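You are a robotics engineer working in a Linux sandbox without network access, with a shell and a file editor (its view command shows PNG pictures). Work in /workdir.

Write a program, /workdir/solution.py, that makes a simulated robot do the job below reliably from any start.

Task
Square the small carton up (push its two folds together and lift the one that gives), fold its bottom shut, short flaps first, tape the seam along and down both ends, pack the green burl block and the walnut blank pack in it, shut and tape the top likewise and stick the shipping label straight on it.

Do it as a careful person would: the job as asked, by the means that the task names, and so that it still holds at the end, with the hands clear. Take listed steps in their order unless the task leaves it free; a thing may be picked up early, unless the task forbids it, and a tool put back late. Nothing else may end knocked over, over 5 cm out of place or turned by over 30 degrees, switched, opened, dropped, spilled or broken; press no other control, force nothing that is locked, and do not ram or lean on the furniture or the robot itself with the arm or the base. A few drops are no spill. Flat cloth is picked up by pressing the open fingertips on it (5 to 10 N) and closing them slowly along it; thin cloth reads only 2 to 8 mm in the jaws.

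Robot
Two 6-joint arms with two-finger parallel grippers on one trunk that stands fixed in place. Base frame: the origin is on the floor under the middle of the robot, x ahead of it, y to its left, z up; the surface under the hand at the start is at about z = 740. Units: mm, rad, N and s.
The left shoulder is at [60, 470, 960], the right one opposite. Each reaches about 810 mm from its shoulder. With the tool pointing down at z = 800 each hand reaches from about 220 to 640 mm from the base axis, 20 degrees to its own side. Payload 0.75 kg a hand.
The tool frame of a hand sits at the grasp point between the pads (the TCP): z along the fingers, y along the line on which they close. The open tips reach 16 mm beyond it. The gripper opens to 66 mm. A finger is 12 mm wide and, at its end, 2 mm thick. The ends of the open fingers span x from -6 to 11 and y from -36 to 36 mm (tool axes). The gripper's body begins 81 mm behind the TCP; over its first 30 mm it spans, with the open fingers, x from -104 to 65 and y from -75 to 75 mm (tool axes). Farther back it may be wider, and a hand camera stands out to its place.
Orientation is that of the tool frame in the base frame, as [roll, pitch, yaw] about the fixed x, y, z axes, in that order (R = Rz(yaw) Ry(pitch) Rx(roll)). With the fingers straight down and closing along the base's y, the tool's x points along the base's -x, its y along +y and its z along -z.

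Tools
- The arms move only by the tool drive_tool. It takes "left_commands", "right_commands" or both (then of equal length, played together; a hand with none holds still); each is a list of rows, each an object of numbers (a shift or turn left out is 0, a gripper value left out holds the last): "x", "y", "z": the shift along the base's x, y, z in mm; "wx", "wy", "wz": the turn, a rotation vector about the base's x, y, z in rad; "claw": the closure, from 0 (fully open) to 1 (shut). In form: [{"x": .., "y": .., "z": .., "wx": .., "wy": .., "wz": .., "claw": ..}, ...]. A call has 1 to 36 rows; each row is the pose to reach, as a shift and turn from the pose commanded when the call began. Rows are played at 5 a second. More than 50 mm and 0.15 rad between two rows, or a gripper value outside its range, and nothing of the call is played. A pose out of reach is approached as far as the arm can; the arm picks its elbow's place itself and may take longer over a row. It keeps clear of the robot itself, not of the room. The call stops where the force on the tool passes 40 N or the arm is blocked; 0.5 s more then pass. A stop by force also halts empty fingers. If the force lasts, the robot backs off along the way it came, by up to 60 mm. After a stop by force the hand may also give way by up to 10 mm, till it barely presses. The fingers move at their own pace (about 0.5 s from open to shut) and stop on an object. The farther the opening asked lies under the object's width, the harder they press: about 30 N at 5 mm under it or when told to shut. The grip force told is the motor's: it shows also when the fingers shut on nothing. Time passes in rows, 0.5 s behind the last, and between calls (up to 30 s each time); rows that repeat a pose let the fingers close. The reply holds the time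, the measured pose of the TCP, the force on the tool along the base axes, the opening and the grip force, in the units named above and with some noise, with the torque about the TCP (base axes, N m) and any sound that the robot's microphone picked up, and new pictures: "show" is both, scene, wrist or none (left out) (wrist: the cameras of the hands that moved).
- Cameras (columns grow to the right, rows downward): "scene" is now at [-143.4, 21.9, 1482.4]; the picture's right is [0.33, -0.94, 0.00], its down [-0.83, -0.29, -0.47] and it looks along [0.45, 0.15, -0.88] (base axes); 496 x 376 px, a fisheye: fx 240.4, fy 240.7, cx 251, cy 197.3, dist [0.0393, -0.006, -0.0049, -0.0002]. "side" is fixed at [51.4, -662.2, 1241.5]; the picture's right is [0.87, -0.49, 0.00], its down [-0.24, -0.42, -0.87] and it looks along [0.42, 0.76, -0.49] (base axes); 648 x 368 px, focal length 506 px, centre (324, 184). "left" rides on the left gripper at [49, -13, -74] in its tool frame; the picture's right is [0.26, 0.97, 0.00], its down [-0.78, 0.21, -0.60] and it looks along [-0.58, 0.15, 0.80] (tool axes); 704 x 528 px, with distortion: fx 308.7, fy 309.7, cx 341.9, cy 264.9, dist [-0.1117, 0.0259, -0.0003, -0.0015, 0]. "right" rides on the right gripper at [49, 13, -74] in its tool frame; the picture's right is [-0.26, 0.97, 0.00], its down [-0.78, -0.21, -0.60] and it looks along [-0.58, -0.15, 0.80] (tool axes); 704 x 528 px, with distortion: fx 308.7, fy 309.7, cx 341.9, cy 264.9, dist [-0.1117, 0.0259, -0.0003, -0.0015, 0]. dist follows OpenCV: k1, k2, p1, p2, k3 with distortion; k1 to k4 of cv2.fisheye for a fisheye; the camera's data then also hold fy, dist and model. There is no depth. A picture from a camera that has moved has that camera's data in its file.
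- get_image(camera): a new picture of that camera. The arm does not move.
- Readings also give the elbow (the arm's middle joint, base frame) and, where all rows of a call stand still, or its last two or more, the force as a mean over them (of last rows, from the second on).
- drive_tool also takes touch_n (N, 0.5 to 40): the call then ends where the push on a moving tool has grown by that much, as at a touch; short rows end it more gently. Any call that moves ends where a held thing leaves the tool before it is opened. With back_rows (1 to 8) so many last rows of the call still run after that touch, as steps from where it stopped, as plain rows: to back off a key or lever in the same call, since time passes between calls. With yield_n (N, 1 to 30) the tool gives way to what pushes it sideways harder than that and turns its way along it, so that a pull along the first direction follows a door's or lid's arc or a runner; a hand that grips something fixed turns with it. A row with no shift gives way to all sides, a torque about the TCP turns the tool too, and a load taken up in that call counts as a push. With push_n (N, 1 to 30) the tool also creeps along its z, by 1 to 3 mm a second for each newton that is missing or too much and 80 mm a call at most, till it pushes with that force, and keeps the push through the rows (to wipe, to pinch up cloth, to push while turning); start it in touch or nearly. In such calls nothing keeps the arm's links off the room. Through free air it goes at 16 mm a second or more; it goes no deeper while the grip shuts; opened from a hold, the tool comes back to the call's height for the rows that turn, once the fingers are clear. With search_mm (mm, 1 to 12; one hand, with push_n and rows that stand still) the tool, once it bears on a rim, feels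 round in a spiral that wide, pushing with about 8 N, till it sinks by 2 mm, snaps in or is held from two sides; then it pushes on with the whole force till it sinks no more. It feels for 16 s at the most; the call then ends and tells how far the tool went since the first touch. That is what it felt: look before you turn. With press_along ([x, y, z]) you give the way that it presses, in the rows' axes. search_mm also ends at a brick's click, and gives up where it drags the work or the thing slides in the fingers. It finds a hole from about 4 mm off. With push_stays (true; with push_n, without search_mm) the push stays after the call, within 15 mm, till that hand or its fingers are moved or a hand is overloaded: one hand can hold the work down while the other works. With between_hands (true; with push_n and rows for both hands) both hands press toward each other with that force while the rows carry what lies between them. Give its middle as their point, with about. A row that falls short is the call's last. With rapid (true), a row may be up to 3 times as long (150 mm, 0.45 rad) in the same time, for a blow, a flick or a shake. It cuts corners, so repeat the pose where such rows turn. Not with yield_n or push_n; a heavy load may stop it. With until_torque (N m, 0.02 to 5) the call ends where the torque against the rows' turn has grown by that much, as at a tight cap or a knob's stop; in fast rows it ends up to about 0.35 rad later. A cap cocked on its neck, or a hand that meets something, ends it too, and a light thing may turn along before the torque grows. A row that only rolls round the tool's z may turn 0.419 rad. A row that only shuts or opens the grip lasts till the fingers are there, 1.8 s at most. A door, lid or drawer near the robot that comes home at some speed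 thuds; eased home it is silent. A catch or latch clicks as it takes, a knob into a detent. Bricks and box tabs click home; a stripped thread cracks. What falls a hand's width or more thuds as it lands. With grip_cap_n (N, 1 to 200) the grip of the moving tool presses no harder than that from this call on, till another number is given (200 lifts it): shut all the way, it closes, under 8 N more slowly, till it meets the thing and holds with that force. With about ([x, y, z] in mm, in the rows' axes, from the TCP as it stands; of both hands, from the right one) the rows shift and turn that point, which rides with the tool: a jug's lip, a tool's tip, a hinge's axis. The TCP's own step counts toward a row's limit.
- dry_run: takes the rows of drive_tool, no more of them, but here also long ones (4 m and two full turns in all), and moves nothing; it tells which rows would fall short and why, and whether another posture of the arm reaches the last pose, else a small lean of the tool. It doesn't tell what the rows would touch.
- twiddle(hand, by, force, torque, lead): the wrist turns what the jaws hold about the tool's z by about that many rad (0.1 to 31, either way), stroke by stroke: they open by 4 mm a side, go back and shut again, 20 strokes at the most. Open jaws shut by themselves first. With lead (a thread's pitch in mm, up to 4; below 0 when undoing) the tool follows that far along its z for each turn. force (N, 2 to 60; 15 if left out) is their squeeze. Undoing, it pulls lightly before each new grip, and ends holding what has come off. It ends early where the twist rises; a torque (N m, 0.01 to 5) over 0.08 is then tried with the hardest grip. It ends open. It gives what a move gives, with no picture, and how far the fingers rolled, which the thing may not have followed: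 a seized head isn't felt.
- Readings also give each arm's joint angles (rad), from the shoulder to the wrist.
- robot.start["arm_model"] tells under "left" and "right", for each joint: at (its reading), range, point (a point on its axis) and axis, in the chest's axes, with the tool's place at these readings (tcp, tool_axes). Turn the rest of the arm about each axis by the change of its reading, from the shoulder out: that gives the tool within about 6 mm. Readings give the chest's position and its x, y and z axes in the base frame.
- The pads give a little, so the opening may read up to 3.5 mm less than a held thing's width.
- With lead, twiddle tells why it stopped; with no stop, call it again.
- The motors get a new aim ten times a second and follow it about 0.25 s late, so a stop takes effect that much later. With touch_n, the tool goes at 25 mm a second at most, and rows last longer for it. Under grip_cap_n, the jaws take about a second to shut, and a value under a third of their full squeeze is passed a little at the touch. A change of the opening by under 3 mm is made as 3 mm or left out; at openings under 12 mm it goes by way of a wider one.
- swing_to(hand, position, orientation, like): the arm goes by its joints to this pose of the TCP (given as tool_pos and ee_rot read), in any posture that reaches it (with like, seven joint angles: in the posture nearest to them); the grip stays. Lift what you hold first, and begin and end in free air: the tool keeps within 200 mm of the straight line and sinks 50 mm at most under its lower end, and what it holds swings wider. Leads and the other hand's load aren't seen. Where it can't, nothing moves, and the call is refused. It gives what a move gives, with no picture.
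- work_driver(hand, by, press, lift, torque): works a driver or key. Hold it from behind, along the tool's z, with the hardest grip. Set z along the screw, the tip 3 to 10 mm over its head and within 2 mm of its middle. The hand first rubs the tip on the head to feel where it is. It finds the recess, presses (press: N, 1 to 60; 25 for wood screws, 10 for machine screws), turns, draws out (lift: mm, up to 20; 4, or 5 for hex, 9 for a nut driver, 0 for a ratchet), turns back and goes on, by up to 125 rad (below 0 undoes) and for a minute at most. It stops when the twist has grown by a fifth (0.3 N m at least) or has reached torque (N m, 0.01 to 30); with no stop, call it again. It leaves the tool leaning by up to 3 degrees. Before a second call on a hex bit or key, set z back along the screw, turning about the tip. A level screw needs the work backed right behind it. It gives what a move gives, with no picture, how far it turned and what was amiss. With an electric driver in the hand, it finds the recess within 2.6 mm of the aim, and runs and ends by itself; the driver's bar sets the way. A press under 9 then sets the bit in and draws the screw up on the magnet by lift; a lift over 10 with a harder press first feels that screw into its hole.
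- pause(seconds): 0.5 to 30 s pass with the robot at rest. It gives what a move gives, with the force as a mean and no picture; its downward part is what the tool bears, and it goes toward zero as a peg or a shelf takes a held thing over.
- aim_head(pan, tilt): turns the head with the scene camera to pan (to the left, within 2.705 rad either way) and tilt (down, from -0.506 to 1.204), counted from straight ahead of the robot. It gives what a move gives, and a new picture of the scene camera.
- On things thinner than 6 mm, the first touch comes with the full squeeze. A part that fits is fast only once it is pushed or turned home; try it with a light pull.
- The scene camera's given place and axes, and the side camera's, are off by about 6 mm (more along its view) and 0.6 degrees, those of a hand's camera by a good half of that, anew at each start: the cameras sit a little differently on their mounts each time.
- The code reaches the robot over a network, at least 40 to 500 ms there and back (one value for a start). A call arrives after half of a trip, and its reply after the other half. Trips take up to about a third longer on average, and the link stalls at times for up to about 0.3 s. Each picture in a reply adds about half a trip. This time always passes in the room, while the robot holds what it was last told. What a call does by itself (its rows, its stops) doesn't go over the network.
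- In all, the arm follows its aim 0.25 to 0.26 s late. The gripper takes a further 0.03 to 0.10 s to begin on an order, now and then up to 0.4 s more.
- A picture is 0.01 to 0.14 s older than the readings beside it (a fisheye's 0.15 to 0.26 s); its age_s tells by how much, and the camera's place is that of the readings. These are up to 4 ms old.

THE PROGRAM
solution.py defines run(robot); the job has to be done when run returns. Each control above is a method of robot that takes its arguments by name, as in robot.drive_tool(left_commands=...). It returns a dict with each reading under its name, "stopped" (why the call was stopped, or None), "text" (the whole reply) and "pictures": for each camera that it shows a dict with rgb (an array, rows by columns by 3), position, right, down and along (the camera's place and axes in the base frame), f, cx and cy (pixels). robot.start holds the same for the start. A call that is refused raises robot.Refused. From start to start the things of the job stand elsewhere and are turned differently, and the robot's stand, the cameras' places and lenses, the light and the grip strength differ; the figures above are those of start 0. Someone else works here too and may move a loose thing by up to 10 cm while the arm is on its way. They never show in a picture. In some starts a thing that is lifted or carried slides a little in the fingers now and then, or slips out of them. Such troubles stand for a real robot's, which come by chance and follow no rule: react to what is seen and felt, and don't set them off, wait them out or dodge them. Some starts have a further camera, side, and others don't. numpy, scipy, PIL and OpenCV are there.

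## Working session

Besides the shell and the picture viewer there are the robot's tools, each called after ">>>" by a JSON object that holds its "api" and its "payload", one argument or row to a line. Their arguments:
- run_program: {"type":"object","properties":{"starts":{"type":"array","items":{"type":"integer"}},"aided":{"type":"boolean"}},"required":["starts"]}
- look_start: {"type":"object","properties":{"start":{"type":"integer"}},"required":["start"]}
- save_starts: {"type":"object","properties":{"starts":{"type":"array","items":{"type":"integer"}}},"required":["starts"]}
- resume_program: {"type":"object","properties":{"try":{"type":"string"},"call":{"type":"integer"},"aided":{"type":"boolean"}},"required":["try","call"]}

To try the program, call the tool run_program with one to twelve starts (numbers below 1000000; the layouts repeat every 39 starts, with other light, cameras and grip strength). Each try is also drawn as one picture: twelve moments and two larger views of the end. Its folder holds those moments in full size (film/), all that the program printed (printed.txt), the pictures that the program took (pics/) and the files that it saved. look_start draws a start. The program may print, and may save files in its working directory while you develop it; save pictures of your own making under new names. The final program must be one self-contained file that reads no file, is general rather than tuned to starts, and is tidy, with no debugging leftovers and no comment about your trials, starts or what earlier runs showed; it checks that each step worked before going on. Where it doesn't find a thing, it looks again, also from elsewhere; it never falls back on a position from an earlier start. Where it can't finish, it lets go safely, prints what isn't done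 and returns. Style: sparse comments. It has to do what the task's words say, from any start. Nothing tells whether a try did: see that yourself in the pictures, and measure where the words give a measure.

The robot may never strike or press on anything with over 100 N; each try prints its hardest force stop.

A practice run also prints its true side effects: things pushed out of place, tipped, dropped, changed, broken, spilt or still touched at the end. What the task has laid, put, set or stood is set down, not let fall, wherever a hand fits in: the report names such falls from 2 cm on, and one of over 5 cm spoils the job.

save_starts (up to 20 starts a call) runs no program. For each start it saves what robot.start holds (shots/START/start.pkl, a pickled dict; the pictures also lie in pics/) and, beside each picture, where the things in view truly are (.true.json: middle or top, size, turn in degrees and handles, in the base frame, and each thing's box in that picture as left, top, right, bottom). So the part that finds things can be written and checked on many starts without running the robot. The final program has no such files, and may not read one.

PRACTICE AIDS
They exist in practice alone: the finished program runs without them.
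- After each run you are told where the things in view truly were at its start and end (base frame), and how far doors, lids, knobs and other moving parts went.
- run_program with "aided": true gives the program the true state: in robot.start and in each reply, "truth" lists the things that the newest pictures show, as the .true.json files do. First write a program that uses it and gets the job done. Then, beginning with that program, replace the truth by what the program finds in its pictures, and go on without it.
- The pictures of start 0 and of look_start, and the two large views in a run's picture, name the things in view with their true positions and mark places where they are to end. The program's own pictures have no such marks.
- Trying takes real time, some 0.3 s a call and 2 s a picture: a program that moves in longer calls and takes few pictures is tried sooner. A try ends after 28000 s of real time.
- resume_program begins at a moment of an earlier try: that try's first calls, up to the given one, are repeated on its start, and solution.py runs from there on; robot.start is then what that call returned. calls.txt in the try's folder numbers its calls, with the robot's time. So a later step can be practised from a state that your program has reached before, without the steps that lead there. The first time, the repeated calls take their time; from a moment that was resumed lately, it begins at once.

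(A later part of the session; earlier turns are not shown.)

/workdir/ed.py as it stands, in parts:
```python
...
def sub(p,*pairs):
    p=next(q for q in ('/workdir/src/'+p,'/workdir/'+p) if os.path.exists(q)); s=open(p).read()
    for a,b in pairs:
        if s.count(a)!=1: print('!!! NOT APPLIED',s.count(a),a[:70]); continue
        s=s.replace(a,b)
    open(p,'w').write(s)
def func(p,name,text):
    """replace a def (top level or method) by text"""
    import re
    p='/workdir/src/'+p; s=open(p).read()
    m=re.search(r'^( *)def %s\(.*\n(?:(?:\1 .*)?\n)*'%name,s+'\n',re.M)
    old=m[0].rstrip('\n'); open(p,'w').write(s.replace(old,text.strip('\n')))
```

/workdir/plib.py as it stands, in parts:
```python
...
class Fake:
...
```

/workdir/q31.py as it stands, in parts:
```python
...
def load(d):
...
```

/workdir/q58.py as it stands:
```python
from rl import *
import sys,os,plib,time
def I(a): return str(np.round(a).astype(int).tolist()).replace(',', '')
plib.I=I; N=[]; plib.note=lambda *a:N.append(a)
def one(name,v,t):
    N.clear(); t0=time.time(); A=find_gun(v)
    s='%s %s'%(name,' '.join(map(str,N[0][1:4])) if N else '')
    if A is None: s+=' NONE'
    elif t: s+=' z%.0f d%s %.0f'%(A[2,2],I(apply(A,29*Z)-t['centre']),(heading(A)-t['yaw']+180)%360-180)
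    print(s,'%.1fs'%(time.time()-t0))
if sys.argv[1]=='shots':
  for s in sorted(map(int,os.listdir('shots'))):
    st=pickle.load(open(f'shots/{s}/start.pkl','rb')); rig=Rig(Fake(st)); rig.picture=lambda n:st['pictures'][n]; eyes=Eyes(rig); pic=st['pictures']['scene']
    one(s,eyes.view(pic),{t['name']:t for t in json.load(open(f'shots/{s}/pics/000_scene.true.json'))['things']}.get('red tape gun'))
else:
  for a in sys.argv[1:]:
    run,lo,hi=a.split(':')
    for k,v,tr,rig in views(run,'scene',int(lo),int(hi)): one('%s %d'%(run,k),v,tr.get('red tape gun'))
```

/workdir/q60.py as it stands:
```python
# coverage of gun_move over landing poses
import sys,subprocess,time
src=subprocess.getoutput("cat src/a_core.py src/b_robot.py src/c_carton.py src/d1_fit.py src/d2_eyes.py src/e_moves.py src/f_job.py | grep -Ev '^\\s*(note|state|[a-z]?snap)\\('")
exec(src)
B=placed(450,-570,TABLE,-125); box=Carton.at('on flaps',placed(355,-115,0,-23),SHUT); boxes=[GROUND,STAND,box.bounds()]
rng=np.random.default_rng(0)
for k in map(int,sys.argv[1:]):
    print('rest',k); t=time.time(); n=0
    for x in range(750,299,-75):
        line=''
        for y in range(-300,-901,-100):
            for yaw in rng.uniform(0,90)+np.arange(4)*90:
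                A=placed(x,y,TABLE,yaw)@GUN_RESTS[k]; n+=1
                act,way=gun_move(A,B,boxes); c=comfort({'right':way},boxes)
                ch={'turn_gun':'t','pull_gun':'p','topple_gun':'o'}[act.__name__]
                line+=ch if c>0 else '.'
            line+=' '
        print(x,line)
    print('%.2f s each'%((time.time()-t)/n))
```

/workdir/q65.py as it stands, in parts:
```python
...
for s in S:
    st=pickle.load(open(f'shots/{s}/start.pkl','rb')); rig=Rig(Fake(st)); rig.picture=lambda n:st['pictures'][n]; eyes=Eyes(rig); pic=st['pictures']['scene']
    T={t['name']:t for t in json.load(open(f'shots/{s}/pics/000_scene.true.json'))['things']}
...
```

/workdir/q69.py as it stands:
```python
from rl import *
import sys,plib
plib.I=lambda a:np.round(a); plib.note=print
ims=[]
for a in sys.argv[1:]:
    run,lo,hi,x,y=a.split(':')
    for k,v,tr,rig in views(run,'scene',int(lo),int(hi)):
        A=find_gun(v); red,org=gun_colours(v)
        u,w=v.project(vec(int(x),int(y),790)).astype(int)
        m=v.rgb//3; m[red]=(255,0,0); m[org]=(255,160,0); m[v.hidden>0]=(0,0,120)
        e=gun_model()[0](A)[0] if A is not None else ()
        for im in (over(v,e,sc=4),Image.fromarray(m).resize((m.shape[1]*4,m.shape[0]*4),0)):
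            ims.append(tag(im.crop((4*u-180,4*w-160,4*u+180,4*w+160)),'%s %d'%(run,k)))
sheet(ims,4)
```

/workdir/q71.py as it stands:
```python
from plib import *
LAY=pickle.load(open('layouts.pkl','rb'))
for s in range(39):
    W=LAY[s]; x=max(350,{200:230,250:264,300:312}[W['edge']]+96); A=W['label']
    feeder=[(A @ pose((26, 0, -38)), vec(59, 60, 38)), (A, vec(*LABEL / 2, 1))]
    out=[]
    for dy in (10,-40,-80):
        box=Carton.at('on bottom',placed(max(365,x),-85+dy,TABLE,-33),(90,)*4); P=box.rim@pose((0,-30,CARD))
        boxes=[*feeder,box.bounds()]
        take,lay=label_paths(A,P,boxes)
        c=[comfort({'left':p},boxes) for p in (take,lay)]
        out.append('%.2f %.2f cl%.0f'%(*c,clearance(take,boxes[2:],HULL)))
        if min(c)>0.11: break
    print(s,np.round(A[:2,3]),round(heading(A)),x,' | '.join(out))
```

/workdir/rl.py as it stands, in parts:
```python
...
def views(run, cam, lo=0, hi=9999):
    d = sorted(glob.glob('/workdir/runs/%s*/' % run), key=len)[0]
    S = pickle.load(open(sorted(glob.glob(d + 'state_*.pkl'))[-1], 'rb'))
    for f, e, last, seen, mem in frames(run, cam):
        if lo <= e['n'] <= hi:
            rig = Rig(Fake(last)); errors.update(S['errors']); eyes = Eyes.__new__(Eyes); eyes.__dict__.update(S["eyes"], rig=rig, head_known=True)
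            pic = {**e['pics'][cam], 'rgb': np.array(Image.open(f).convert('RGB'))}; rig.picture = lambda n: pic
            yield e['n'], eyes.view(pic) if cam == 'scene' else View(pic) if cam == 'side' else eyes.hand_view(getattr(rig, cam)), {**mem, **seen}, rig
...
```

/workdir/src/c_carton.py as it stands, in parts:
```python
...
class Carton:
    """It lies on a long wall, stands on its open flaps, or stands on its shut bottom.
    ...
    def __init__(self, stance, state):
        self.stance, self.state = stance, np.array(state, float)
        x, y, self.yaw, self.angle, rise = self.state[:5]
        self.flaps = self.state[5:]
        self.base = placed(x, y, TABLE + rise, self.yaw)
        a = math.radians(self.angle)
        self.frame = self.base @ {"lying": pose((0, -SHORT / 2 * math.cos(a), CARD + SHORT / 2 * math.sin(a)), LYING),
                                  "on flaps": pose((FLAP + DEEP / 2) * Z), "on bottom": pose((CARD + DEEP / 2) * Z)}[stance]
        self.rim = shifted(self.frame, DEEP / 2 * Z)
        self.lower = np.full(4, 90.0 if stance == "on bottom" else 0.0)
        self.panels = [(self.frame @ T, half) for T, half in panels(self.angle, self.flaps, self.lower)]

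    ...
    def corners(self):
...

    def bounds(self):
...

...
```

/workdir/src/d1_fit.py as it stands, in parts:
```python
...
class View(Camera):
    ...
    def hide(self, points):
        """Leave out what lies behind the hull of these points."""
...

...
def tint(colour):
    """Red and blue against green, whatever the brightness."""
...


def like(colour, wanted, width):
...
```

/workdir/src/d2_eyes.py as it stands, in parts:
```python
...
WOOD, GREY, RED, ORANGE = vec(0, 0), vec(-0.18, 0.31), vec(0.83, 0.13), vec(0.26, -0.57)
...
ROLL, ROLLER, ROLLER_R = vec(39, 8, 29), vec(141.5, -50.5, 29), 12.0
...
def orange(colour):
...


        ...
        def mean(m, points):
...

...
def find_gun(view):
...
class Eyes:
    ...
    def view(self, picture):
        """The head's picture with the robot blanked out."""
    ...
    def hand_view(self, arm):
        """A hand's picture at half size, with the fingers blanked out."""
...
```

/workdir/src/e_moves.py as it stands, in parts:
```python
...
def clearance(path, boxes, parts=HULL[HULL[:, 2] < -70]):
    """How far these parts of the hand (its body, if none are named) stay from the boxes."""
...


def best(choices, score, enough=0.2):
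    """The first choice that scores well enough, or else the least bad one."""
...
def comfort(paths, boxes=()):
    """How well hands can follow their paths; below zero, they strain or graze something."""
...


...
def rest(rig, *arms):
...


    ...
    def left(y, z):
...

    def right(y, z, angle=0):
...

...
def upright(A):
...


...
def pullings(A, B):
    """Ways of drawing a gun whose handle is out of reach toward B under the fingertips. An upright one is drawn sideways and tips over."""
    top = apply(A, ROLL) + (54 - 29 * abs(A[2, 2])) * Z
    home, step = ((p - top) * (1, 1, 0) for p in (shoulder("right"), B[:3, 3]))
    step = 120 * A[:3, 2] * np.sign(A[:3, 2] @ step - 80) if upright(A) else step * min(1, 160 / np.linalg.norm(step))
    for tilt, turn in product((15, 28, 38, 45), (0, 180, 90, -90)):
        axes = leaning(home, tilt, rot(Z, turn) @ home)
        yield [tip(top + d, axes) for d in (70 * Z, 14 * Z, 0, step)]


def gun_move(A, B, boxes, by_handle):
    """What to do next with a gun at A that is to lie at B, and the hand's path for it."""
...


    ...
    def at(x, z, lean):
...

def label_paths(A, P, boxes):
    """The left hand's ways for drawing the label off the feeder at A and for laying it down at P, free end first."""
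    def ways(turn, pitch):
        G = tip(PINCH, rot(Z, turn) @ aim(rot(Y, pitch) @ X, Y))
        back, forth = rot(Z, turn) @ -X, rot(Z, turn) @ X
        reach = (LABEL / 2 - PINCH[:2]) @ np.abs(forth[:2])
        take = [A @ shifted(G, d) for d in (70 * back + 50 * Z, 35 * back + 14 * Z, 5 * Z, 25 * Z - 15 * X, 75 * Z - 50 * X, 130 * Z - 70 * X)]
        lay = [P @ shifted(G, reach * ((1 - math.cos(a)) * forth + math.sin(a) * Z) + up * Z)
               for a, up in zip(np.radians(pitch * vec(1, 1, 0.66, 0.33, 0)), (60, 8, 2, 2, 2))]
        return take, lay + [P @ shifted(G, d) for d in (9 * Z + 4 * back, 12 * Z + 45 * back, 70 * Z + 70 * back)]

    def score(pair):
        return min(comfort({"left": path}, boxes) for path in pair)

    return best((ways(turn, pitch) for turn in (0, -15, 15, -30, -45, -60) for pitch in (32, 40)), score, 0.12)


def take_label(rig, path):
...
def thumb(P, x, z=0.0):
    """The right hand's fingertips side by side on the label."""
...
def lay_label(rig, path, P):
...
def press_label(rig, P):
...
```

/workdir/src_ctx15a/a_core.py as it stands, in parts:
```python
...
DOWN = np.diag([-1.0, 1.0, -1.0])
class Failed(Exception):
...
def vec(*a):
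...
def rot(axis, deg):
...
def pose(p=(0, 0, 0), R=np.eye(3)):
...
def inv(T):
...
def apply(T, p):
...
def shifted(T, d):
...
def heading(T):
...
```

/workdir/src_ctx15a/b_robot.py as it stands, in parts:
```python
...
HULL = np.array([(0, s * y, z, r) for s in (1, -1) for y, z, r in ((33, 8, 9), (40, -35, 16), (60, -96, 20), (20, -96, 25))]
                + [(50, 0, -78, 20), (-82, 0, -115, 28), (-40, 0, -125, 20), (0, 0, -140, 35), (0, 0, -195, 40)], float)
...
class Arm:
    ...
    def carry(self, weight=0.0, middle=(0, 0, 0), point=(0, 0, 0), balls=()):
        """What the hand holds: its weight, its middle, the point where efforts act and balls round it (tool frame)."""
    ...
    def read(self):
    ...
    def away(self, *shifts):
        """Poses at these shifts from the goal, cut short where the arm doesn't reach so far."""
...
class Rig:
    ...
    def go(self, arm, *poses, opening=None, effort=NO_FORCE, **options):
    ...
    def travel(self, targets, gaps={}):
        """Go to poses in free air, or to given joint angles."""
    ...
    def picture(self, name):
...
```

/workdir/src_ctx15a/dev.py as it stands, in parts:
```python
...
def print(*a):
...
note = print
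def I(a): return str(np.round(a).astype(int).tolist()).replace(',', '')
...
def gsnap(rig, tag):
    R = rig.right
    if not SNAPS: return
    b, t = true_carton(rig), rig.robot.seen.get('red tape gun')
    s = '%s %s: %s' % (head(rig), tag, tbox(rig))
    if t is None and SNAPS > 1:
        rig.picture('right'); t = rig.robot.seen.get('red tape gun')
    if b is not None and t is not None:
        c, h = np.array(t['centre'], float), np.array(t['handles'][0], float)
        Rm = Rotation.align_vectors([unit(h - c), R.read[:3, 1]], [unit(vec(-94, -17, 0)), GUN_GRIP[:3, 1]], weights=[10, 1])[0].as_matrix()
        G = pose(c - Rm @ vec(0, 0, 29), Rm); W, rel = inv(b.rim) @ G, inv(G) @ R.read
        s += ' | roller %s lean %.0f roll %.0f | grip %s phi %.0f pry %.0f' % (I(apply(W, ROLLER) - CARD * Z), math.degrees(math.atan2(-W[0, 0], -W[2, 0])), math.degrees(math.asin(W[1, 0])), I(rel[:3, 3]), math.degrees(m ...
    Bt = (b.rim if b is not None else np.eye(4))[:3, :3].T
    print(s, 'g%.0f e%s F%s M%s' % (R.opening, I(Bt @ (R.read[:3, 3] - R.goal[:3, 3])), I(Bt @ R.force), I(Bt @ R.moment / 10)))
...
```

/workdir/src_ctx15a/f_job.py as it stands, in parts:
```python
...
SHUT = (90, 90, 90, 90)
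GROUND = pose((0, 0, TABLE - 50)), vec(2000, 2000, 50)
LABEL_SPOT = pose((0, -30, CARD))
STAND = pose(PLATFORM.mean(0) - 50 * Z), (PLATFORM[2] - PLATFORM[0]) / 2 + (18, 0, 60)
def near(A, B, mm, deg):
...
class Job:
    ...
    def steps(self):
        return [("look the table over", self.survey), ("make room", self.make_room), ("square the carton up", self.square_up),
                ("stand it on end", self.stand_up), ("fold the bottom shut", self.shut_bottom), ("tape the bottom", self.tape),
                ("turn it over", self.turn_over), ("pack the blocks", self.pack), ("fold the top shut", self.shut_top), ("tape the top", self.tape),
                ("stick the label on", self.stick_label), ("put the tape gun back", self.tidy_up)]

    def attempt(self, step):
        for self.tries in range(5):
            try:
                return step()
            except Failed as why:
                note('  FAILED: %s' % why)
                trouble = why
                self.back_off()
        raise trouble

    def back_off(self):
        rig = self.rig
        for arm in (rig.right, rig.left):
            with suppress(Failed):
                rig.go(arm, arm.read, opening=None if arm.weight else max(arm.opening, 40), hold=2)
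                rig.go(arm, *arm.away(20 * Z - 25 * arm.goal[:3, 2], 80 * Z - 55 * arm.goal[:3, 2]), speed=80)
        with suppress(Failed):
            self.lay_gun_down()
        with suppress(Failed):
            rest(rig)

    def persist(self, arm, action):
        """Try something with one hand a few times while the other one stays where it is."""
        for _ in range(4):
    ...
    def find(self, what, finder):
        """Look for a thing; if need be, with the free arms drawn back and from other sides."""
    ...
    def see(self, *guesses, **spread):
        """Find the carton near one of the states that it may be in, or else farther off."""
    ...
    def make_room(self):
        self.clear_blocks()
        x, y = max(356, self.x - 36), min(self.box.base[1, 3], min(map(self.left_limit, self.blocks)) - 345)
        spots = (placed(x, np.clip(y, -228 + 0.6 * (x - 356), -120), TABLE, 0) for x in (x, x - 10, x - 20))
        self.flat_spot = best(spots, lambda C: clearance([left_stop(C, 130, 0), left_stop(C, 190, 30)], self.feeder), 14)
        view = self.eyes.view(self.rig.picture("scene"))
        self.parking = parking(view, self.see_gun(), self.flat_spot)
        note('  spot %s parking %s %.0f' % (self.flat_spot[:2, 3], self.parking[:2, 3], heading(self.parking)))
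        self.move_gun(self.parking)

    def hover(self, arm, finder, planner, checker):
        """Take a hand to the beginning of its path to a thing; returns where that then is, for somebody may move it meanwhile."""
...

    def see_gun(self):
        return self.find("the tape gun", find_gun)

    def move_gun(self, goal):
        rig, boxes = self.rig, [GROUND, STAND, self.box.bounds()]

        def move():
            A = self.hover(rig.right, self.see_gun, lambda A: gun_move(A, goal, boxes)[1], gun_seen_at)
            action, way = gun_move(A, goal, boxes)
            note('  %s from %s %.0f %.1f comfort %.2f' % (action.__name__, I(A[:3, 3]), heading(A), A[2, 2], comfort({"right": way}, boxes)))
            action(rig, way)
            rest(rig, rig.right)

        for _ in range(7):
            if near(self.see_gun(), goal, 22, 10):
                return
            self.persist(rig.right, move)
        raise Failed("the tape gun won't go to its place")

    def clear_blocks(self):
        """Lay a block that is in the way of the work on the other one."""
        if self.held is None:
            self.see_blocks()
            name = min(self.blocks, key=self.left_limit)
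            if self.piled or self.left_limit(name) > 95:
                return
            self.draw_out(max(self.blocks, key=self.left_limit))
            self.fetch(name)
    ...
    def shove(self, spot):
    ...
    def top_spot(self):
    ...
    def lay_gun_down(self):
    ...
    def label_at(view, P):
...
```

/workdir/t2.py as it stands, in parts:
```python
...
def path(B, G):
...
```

View /workdir/v/m.png

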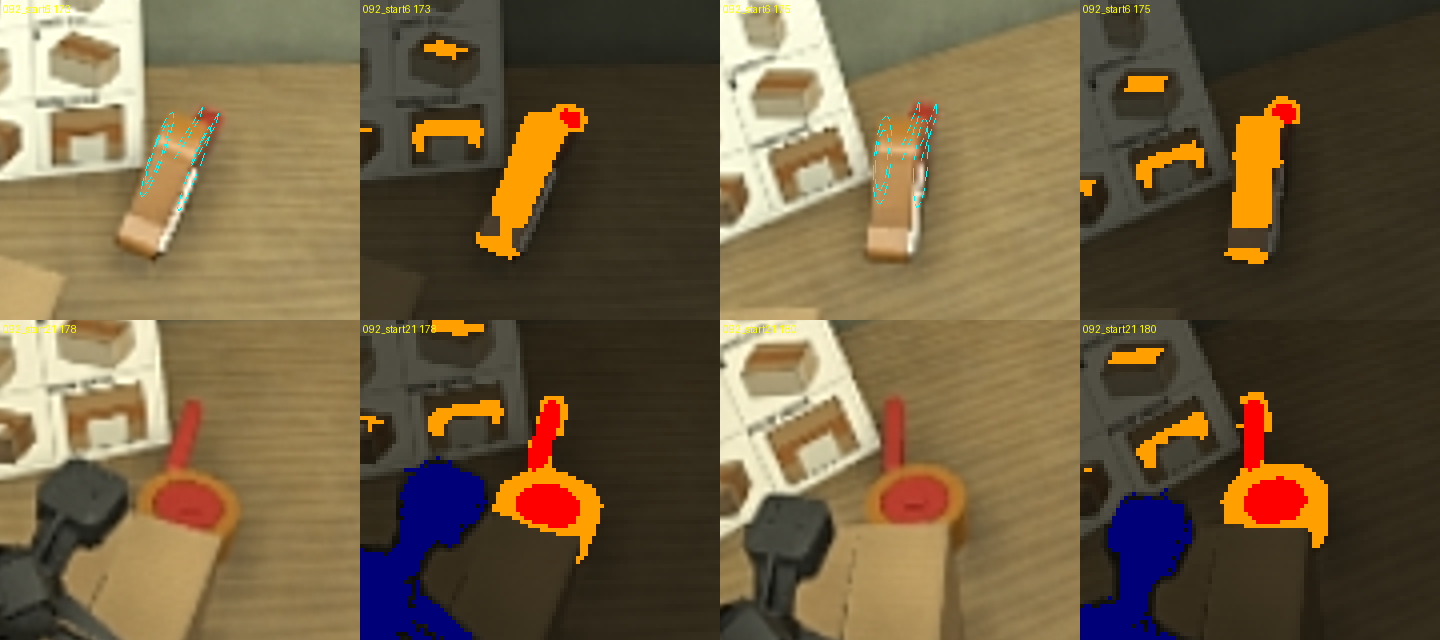

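```bash
cd /workdir && cat > /tmp/e.py <<'E'
import sys; sys.path.insert(0,'/workdir')
from ed import *
func('f_job.py','see_gun','''
    def see_gun(self):
        """Where the head doesn't see it, the right hand looks round."""
        rig = self.rig

        def finder(view):
            if self.box:
                view.hide(self.box.corners())
            return find_gun(view)

        with suppress(Failed):
            return self.find("the tape gun", finder)
        for y, turn in ((-400, 45), (-470, 0), (-560, -50)):
            rig.travel({rig.right: pose((430, y, 1060), rot(Z, turn) @ DOWN)}, {rig.right: 66})
            A = finder(self.eyes.hand_view(rig.right))
            if A is not None:
                return A
        raise Failed("the tape gun can't be seen")
''')
func('f_job.py','move_gun','''
    def move_gun(self, goal):
        rig, boxes = self.rig, [GROUND, STAND, self.box.bounds()]
        misses = 0

        def plan(A):
            return gun_move(A, goal, boxes, misses != 2)

        def move():
            nonlocal misses
            A = self.hover(rig.right, self.see_gun, lambda A: plan(A)[1], gun_seen_at)
            action, way = plan(A)
            note('  %s from %s %.0f %.1f comfort %.2f' % (action.__name__, I(A[:3, 3]), heading(A), A[2, 2], comfort({"right": way}, boxes)))
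            misses += 1
            action(rig, way)
            misses = 0
            rest(rig, rig.right)

        for _ in range(8):
            if near(self.see_gun(), goal, 22, 10):
                return
            self.persist(rig.right, move)
        raise Failed("the tape gun won't go to its place")
''')
func('f_job.py','back_off','''
    def back_off(self):
        rig = self.rig
        for arm in (rig.right, rig.left):
            back = -arm.goal[:3, 2] * (arm.effort[2] > -5)
            with suppress(Failed):
                rig.go(arm, arm.read, opening=None if arm.weight else max(arm.opening, 40), hold=2)
                rig.go(arm, *arm.away(20 * Z + 25 * back, 90 * Z + 50 * back), speed=80)
        with suppress(Failed):
            self.lay_gun_down()
        with suppress(Failed):
            rest(rig)
''')
func('f_job.py','stick_label','''
    def label_ways(self, B):
        return label_paths(self.label, B @ LABEL_SPOT, self.feeder, Carton.at(self.box.stance, B, SHUT).bounds())

    def fetch_label(self):
        rig, L = self.rig, self.rig.left
        self.label = self.find("the label", find_label)
        for _ in range(2):
            if self.label_ways(self.box.rim)[0] < 0.08:
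                spots = (shifted(self.top_spot(), -d * Y) for d in (0, 45, 75, 100))
                self.shove(best(spots, lambda B: min(self.label_ways(shifted(B, d * Y))[0] for d in (0, 20)), 0.1))
        take = self.label_ways(self.box.rim)[1]
        self.way_back = take[4:1:-2]
        take_label(rig, take)
        rig.go(L, *L.away(130 * Y - 40 * X))
        if self.label_at(self.eyes.view(rig.picture("scene")), self.label) is not None:
            L.carry()
            raise Failed("the label stayed on the feeder")

    def stick_label(self):
        rig = self.rig
        P = self.see(self.box, flaps=2).rim @ LABEL_SPOT
        if self.tries and not rig.left.weight and self.label_at(self.eyes.view(rig.picture("scene")), P) is not None:
            rig.travel({rig.right: thumb(P, 42, 40)}, {rig.right: 44})
        else:
            if not rig.left.weight:
                self.fetch_label()
            P = self.box.rim @ LABEL_SPOT
            lay_label(rig, self.label_ways(self.box.rim)[2], P)
        press_label(rig, P)
        rest(rig)
        P = self.see(self.box, flaps=2).rim @ LABEL_SPOT
        A = self.find("the label on the carton", lambda view: self.label_at(view, P))
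        note('  label', I((inv(P) @ A)[:2, 3]), '%.1f' % heading(inv(P) @ A))
        if not near(A, P, 25, 8):
            raise Failed("the label lies askew")
''')
sub('e_moves.py',('''def label_paths(A, P, boxes):
    """The left hand's ways for drawing the label off the feeder at A and for laying it down at P, free end first."""''',
'''def label_paths(A, P, feeder, carton):
    """The left hand's comfort, and its ways for drawing the label off the feeder at A and for laying it down at P, free end first."""'''),
('''        return take, lay + [P @ shifted(G, d) for d in (9 * Z + 4 * back, 12 * Z + 45 * back, 70 * Z + 70 * back)]

    def score(pair):
        return min(comfort({"left": path}, boxes) for path in pair)

    return best((ways(turn, pitch) for turn in (0, -15, 15, -30, -45, -60) for pitch in (32, 40)), score, 0.12)''',
'''        lay += [P @ shifted(G, d) for d in (9 * Z + 4 * back, 12 * Z + 45 * back, 70 * Z + 70 * back)]
        return min(clearance(take, [carton], HULL) / 100, *(comfort({"left": path}, [*feeder, carton]) for path in (take, lay))), take, lay

    return best((ways(turn, pitch) for turn in (0, -15, 15, -30, -45, -60) for pitch in (32, 40)), lambda ways: ways[0], 0.12)'''))
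sub('q71.py',('take,lay=label_paths(A,P,boxes)','sc,take,lay=label_paths(A,P,feeder,boxes[2])'),("(10,-40,-80)","(10,-25,-45,-55,-75,-100)"),("if min(c)>0.11: break","if sc>0.11 and dy==10: break"),("'%.2f %.2f cl%.0f'%(*c,","'%.2f cl%.0f'%(sc,"),("    print(s,","    if len(out)>1: print(s,"))
sub('q60.py',('gun_move(A,B,boxes)','gun_move(A,B,boxes,True)'),("c=comfort({'right':way},boxes)","c=comfort({'right':way},boxes+[(A @ pose(ROLL), vec(48, 48, 29)), (A @ pose((115, -43, 29)), vec(38, 18, 29))]*int(upright(A)))"))
E
python3 /tmp/e.py; python3 q71.py; (python3 q60.py 1 2 > /tmp/a.txt & python3 q60.py 3 4 > /tmp/b.txt; wait; paste /tmp/a.txt /tmp/b.txt)
```

```text
10 [546.  31.] 28 350 -0.37 cl-22 | -0.29 cl-17 | 0.03 cl30 | 0.12 cl32 | 0.13 cl40 | 0.15 cl15
27 [527. 123.] 29 350 0.04 cl4 | 0.22 cl22 | 0.19 cl19 | 0.13 cl13 | 0.28 cl28 | 0.21 cl51
30 [548. -20.] 2 360 -0.33 cl-20 | 0.00 cl0 | 0.16 cl16 | 0.13 cl13 | 0.13 cl13 | 0.14 cl14
rest 1	rest 3
750 tppt tppp tppp tppp ppp. .p.t .... 	750 pppp tppp tppp tppp pppt .p.. .... 
675 tppt tppt pppt pppt tppp pppt .pp. 	675 tppt tppt pppt pppt tppp pppt .pp. 
600 tppt ttpt tptt tppt tppt pppt tppt 	600 tttt tttt tttt tttt ttpt pppt pppp 
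525 tttp ttpt tptt tptt tptt pptt pptt 	525 tttt tttt tttt tttt tttt tttt pptt 
450 ttpp ttpt tptt tptt tptt pttt tptt 	450 tttt tttt tttt tttt tttt tttt ptpt 
375 tttp pttp tttp pttt tttt pttt tptt 	375 tttt tttt tttt tttt tttt tttt tttt 
300 ptpp pttp pttp tttp pttt pttt tptt 	300 tttt tttt tttt tttt tttt tttt tttt 
0.48 s each	0.11 s each
rest 2	rest 4
750 pppt pppt tppp pppt tppp .pp. .... 	750 ppp. pppp tpp. pppt tpp. .... .... 
675 tppt tppt tppt tppp tppt tppt .pp. 	675 tppp tppt tppp tppp tppt tppp .pp. 
600 tppt ttpt tptt tppt pptt tppt tppt 	600 tttt tttt tttt tttt tptt tppt tppp 
525 ttpp tppt tppt tptt tptt tppt pppt 	525 tttp tttt tttt tttt tttt tttt pppt 
450 ttpt ttpt tttt tptt pptt tptt pptt 	450 ttpp tttt tttt tptt tttt tptt tptt 
375 ttpp ttpp tttp pttp tttt pttt pptt 	375 ttpp tttt tttt tttt tttt tttt tttt 
300 ttpp pttp tttp tttp tttt tptt pttt 	300 ttpt tttt tttt tttt tttt tttt tttt 
0.29 s each	0.17 s each
```

```bash
cd /workdir && sed -i 's/A\[:3, 2\] @ step - 80)/A[:3, 2] @ step - 130)/' src/e_moves.py && (python3 q58.py shots > /tmp/a.txt 2>&1 & python3 q58.py 092_start0:140:200 092_start1:160:200 092_start13:430:470 092_start17:352:380 092_start8:170:280 092_start4:200:230 092_start19:158:170 > /tmp/b.txt 2>&1; wait); awk '{print $1,$7,$8,$9,$10,$11,$12,$13}' /tmp/a.txt | tr '\n' ';' | cut -c1-2600; echo; cut -c10- /tmp/b.txt | awk 'NR%2==0'
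```

```text
0 92 0.81 1.2s    ;1 86 0.81 0.7s    ;2 94 0.77 1.0s    ;3 89 0.78 0.7s    ;4 90 0.79 0.8s    ;5 91 0.83 0.8s    ;6 89 0.80 1.1s    ;7 83 0.75 1.0s    ;8 92 0.81 0.9s    ;9 89 0.81 1.1s    ;10 92 0.80 0.7s    ;11 92 0.81 0.7s    ;12 90 0.81 0.8s    ;13 89 0.78 1.0s    ;14 94 0.83 0.9s    ;15 90 0.82 0.8s    ;16 94 0.82 1.1s    ;17 90 0.78 1.3s    ;18 92 0.83 0.9s    ;19 94 0.82 1.2s    ;20 89 0.85 0.7s    ;21 93 0.77 0.8s    ;22 91 0.81 0.8s    ;23 91 0.78 0.9s    ;24 94 0.81 0.7s    ;25 91 0.80 1.3s    ;26 90 0.80 1.0s    ;27 92 0.82 0.8s    ;28 88 0.80 0.8s    ;29 89 0.82 0.9s    ;30 90 0.75 0.8s    ;31 91 0.80 1.2s    ;32 90 0.86 1.4s    ;33 92 0.80 0.9s    ;34 94 0.80 0.9s    ;35 89 0.77 1.2s    ;36 94 0.80 0.6s    ;37 88 0.79 1.1s    ;38 89 0.83 1.2s    ;100 89 0.84 1.0s    ;101 94 0.78 1.2s    ;102 90 0.81 1.1s    ;103 88 0.78 0.9s    ;104 88 0.80 1.4s    ;105 90 0.79 1.2s    ;106 90 0.77 1.1s    ;107 89 0.78 1.1s    ;108 87 0.77 0.9s    ;109 88 0.82 1.2s    ;110 87 0.79 1.0s    ;111 91 0.82 0.9s    ;112 91 0.82 0.7s    ;113 88 0.77 1.3s    ;114 92 0.82 1.1s    ;115 89 0.80 0.8s    ;116 93 0.84 0.8s    ;117 90 0.80 0.7s    ;118 89 0.79 1.3s    ;119 92 0.79 1.2s    ;120 87 0.81 0.9s    ;121 92 0.78 z1 d[15 -7 0] 1;122 91 0.82 1.0s    ;123 89 0.78 0.7s    ;124 88 0.87 0.8s    ;125 92 0.81 0.7s    ;126 90 0.77 1.0s    ;127 89 0.80 1.0s    ;128 92 0.78 0.7s    ;129 91 0.77 0.9s    ;130 89 0.80 0.8s    ;131 92 0.81 1.1s    ;132 90 0.78 1.0s    ;133 92 0.82 1.0s    ;134 90 0.78 0.8s    ;135 92 0.74 0.8s    ;136 92 0.82 0.9s    ;137 92 0.82 1.1s    ;138 91 0.81 0.9s    ;139 89 0.79 1.0s    ;

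0 145 [198 33 69 68 88] 88 0.70 z1 d[4 -1 0] 2 1.0s
0 155 [232 5 75 79 111] 87 0.75 z1 d[4 -1 0] 1 1.2s
0 165 [316 162 20 64 182] 87 0.81 z1 d[3 1 0] 1 0.7s
0 167 [322 158 19 64 184] 87 0.80 z1 d[4 0 0] 2 0.8s
0 178 [-41 34 126 44 -10] 90 0.47 z0 d[1 0 0] 2 1.0s
0 193 [-51 50 132 51 0] 91 0.46 z0 d[2 -2 0] 2 0.8s
1 164 [215 34 66 62 99] 88 0.72 z1 d[2 -3 0] 1 0.9s
1 174 [318 155 20 53 180] 88 0.79 z1 d[2 0 0] 1 1.1s
1 176 [318 156 17 56 179] 88 0.80 z1 d[2 0 0] 1 0.7s
1 187 [-26 -8 -42 -15 -20] 47 0.06 NONE 1.0s
13 442 [30 6 36 20 210] 93 0.46 z-1 d[6 0 2] 2 0.8s
13 454 [178 231 436 136 160] 94 0.56 z0 d[-3 7 4] -5 0.8s
13 459 [180 230 436 138 162] 94 0.59 z0 d[-5 7 4] -5 1.3s
13 469 [180 236 431 135 144] 94 0.58 z0 d[-3 8 5] -6 0.7s
17 361 [-57 -26 134 -99 25] 77 0.61 z0 d[0 -1 0] 2 0.8s
17 375 [-58 -104 123 -102 14] 77 0.60 z0 d[0 -2 0] 2 1.1s
17 379 [-58 -108 129 -90 16] 78 0.60 z0 d[0 0 0] 2 0.9s
8 179 [306 56 32 78 186] 82 0.82 z1 d[4 1 0] 0 1.2s
8 189 [336 159 23 82 194] 88 0.81 z1 d[3 0 0] 1 1.1s
8 200 [253 30 72 51 96] 90 0.72 z1 d[1 -2 0] 1 0.7s
8 213 [336 166 20 71 198] 89 0.80 z1 d[3 2 0] 1 1.0s
8 215 [342 161 18 72 195] 89 0.80 z1 d[3 2 0] 1 0.6s
8 226 [221 33 78 52 92] 86 0.76 z1 d[3 -2 0] 1 0.8s
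8 236 [340 162 26 80 192] 89 0.83 z1 d[3 1 0] 0 0.7s
8 238 [344 166 22 74 193] 89 0.83 z1 d[3 1 0] 0 0.7s
8 249 [258 54 90 98 120] 89 0.79 z1 d[4 3 -3] -0 1.2s
8 260 [344 172 26 76 190] 89 0.81 z1 d[3 2 0] 1 1.2s
8 262 [340 176 24 72 188] 89 0.82 z1 d[2 2 0] 1 0.8s
4 206 [323 167 26 60 187] 87 0.81 z1 d[4 0 0] 2 0.8s
4 208 [322 164 22 60 185] 86 0.81 z1 d[4 1 0] 2 0.6s
4 219 [-55 22 133 37 -22] 88 0.42 z0 d[5 -2 0] 1 0.8s
4 228 [-53 38 132 44 -20] 89 0.45 z0 d[3 -1 0] 2 0.8s
19 162 [-14 84 159 75 28] 85 0.53 z0 d[67 5 -281] -53 0.7s
```

```bash
cd /workdir && grep -c NONE /tmp/b.txt; python3 q69.py 092_start1:186:187:480:-530 092_start17:361:361:570:-507 092_start19:162:162:600:-400
```

```text
3
   gun [-28.  -4. -52.   2. -12.] 50.0 0.09 [ 616. -604.] 158
   gun [-26.  -8. -42. -15. -20.] 47.0 0.06 [ 766. -732.] -34
   gun [-57. -26. 134. -99.  25.] 77.0 0.61 [ 550. -486.] -136
   gun [-14.  84. 159.  75.  28.] 85.0 0.53 [ 612. -377.] 134
```

View /workdir/v/m.png

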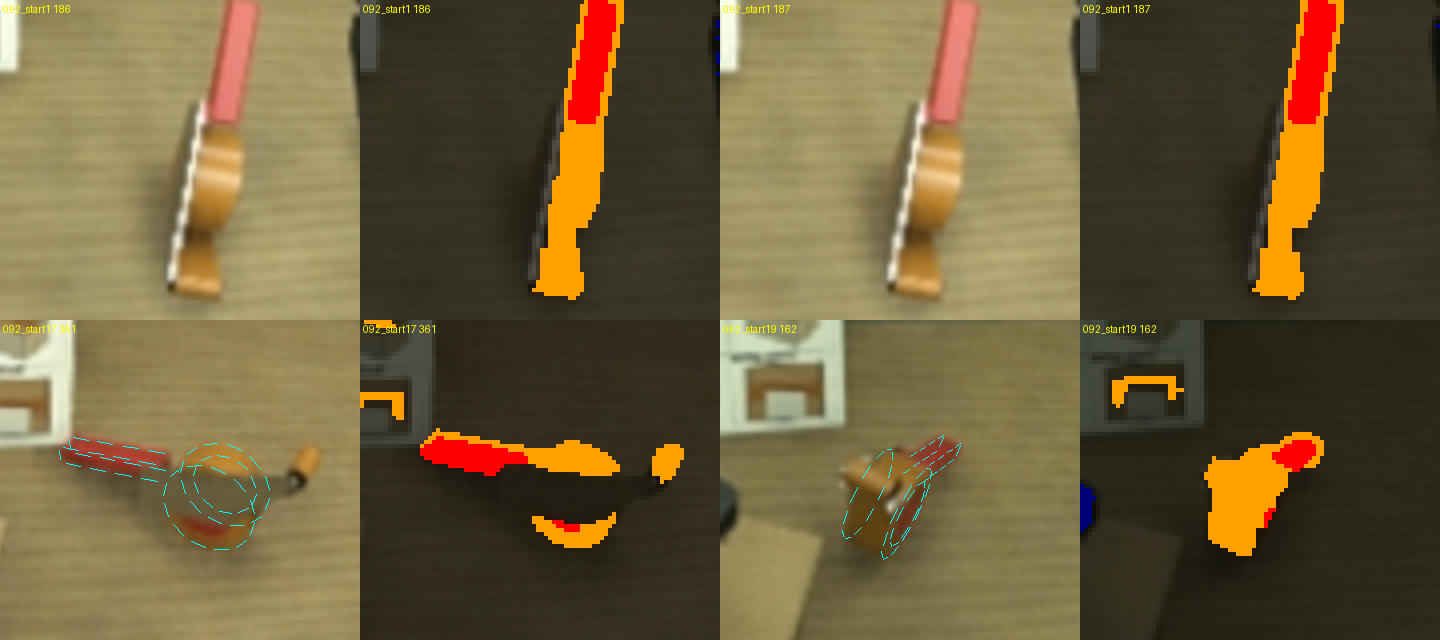

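```bash
cd /workdir && cat > /tmp/e.py <<'E'
import sys; sys.path.insert(0,'/workdir')
from ed import *
func('d2_eyes.py','gun_colours','''
def gun_colours(view):
    """Where the picture is red and where it shows tape, which its sheen may pale."""
    red = like(view.image, RED, 0.28) > 0.3
    pale = (tint(view.image)[..., 0] > 0.08) & (view.image.mean(2) > 0.8) & ~ndimage.maximum_filter(red, 7)
    return red, ndimage.binary_closing(red | pale | (orange(view.image) > 0.3), np.ones((7, 7))) & ~red
''')
E
python3 /tmp/e.py; cat > q72.py <<'E'
# gun finder on every distinct recorded gun pose with fresh truth, scene and right camera
from rl import *
import sys,plib
def I(a): return str(np.round(a).astype(int).tolist()).replace(',', '')
plib.I=I; N=[]; plib.note=lambda *a:N.append(a)
for run in sys.argv[1:]:
    d=sorted(glob.glob('runs/%s*/'%run),key=len)[0]
    log=pickle.load(open(d+'log.pkl','rb'))
    T=[(e['n'],t) for e in log for t in e['reply'].get('truth',[]) if t['name']=='red tape gun']
    done=[]; ok=0
    for k,v,tr,rig in views(run,'scene',130,420):
        t=next(((n,t) for n,t in T if n>=k),None)
        if t is None or t[0]>k+3 or rig.right.opening<45 or rig.right.read[2,3]<1080: continue
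        t=t[1]; key=np.array([*t['centre'],t['yaw']])
        if any(np.abs(key-o).max()<25 for o in done): continue
        done.append(key); N.clear(); A=find_gun(v)
        e=None if A is None else np.append(apply(A,29*Z)-t['centre'],(heading(A)-t['yaw']+180)%360-180)
        if e is None or np.abs(e).max()>8: print(run,k,I(key),t['tilt'],e is not None and I(e),*(N[0][1:4] if N else ()))
        else: ok+=1
    print(run,'ok',ok,end='; ')
E
(python3 q72.py $(ls runs | grep -E '^089|^088_start(22|27|32|35)') > /tmp/a.txt 2>&1 & python3 q72.py $(ls runs | grep ^092) > /tmp/b.txt 2>&1; wait); cat /tmp/a.txt /tmp/b.txt
```

```text
088_start22 ok 2; 088_start27 137 [469 -603 769 -125] 0 [9 -2 0 1] [320 158 24 57 190] 88 0.79
088_start27 ok 0; 088_start32 ok 2; 088_start35 ok 4; 089_start11 ok 1; 089_start16 ok 4; 089_start18 224 [416 -542 817 176] 90 [10 6 10 17] [21 28 70 230 25] 81 0.35
089_start18 ok 1; 089_start2 ok 3; 089_start25 ok 4; 089_start30 ok 5; 089_start5 ok 4; 089_start7 ok 0; 092_start0 389 [727 -639 817 166] 90 [2 7 10 12] [2 42 56 132 8] 78 0.42
092_start0 ok 10; 092_start1 ok 3; 092_start10 ok 4; 092_start13 ok 4; 092_start15 160 [656 -608 769 147] 0 [8 -3 0 1] [199 31 70 67 94] 88 0.73
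092_start15 170 [443 -571 769 -125] 0 [8 0 0 1] [356 162 20 68 206] 89 0.84
092_start15 207 [711 -480 769 153] 0 [8 -2 0 2] [194 25 66 66 92] 86 0.74
092_start15 ok 1; 092_start17 ok 4; 092_start19 ok 4; 092_start21 178 [599 -271 769 155] 0 False [18 -60 -29 -32 -72] 52 0.57
092_start21 ok 2; 092_start4 ok 6; 092_start6 ok 0; 092_start7 ok 3; 092_start8 ok 6; 
```

```bash
cd /workdir && cat > q73.py <<'E'
from rl import *
import sys,os,plib,time
def I(a): return str(np.round(a).astype(int).tolist()).replace(',', '')
plib.I=I; N=[]; plib.note=lambda *a:N.append(a)
for s in sorted(map(int,os.listdir('shots'))):
    st=pickle.load(open(f'shots/{s}/start.pkl','rb')); rig=Rig(Fake(st)); rig.picture=lambda n:st['pictures'][n]; eyes=Eyes(rig)
    if rig.right.read[1,3]>-280: continue
    A=find_gun(eyes.view(st['pictures']['scene'])); N.clear(); t=time.time(); B=find_gun(eyes.hand_view(rig.right))
    print(s,I(rig.right.read[:3,3]),I(A[:3,3]),round(heading(A)),B is not None and (I(B[:3,3]-A[:3,3]),round(heading(B))),*(N[0][1:4] if N else ()),'%.1f'%(time.time()-t))
for k,v,tr,rig in views('092_start21','scene',178,203):
    v.hide(Carton('on flaps',[352,-120,-27,90,0,90,90,90,90]).corners()); N.clear(); A=find_gun(v); print(k,*N[0][1:],A is not None)
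E
python3 q73.py
```

```text
30 [406 -439 989] [505 -683 740] 3 ('[4 21 0]', 3) [508 338 373 101 404] 90 0.61 1.0
108 [349 -329 1040] [516 -672 740] 4 ('[-18 18 0]', 4) [310 228 276 78 281] 86 0.66 0.8
178 [150 22 25 54 43] 94 0.73 [605 -274] 156 True
180 [146 28 29 56 46] 87 0.76 [606 -277] 155 True
181 [110 15 11 36 26] 87 0.70 [603 -271] 156 True
182 [145 24 28 48 38] 90 0.73 [605 -275] 155 True
188 [117 35 41 38 34] 83 0.70 [604 -272] -203 True
190 [138 22 30 49 52] 85 0.69 [606 -276] 155 True
191 [108 34 38 29 32] 84 0.73 [604 -271] 156 True
192 [109 38 43 41 39] 82 0.70 [603 -274] 156 True
198 [110 38 42 42 37] 81 0.70 [605 -274] 156 True
200 [132 16 24 35 51] 83 0.74 [605 -277] 155 True
201 [106 36 36 44 36] 82 0.73 [604 -272] 156 True
202 [112 38 40 34 35] 81 0.70 [605 -277] 155 True
203 [116 42 45 42 40] 82 0.70 [607 -274] 156 True
```

```bash
cd /workdir && ls && wc -l src/*.py && cat mk.sh && cat mockall.sh && cat mf.sh
```

```text
__pycache__
an1.py
an2.py
an3.py
an4.py
cal_cmd.pkl
cal_free.pkl
cal_load.pkl
crop.py
ed.py
ex
k1.py
last.sh
lay.py
layouts.pkl
lg.py
lib.py
lt.py
mf.sh
mk.sh
mock.py
mock_extra.py
mockall.sh
mont.py
o.sh
p.sh
pics
plib.py
q1.py
q2.py
q20.py
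q21.py
q22.py
q23.py
q24.py
q25.py
q26.py
q27.py
q28.py
q3.py
q30.py
q31.py
q32.py
q33.py
q34.py
q4.py
q40.py
q41.py
q42.py
q43.py
q44.py
q45.py
q46.py
q47.py
q48.py
q49.py
q5.py
q50.py
q51.py
q52.py
q53.py
q54.py
q55.py
q56.py
q57.py
q58.py
q6.py
q60.py
q61.py
q62.py
q63.py
q64.py
q65.py
q66.py
q67.py
q68.py
q69.py
q7.py
q70.py
q71.py
q72.py
q73.py
q8.py
q9.py
r1.py
r2.py
r3.py
rl.py
rt.py
runs
s.sh
sees.py
shots
solution.py
src
src_ctx10a
src_ctx11a
src_ctx12a
src_ctx13a
src_ctx14a
src_ctx15a
src_ctx6
src_run082
start0
t1.py
t2.py
t3.py
t4.py
t5.py
t6.py
t7.py
t8.py
t9.py
tab.py
tab2.py
tp.py
v
   219 src/a_core.py
   273 src/b_robot.py
    66 src/c_carton.py
   159 src/d1_fit.py
   377 src/d2_eyes.py
   119 src/dev.py
   681 src/e_moves.py
   561 src/f_job.py
  2455 total
#!/bin/bash
# mk.sh final | mk.sh SNAPS LAST [RUN STEP] [extra.py via $EX]
cd /workdir; S="src/a_core.py src/b_robot.py src/c_carton.py src/d1_fit.py src/d2_eyes.py src/e_moves.py src/f_job.py"
if [ "$1" = final ]; then cat $S | grep -Ev '^\s*(note|state|[a-z]?snap)\(' > solution.py
else R=None; [ -n "$3" ] && R="'$(ls -d /workdir/runs/$3*)/state_$4.pkl'"
 (cat $S src/dev.py $EX; echo "SNAPS, LAST, RESUME = $1, $2, $R") > solution.py; fi
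python3 -m py_compile solution.py
#!/bin/bash
cd /workdir; (python3 mock.py ${1:-1} $(seq 0 19) > /tmp/m1.txt 2>&1 & python3 mock.py ${1:-1} $(seq 20 38) > /tmp/m2.txt 2>&1; wait); cat /tmp/m1.txt /tmp/m2.txt
#!/bin/bash
# mf.sh pattern: mock findings that match
python3 - "$1" <<'P'
import re,sys
for l in open('/tmp/all.txt'):
    n,_,r=l.partition(' '); h=[x.strip() for x in r.split(';') if re.search(sys.argv[1],x)]
    if h: print(n,'; '.join(h)[:260])
P
```

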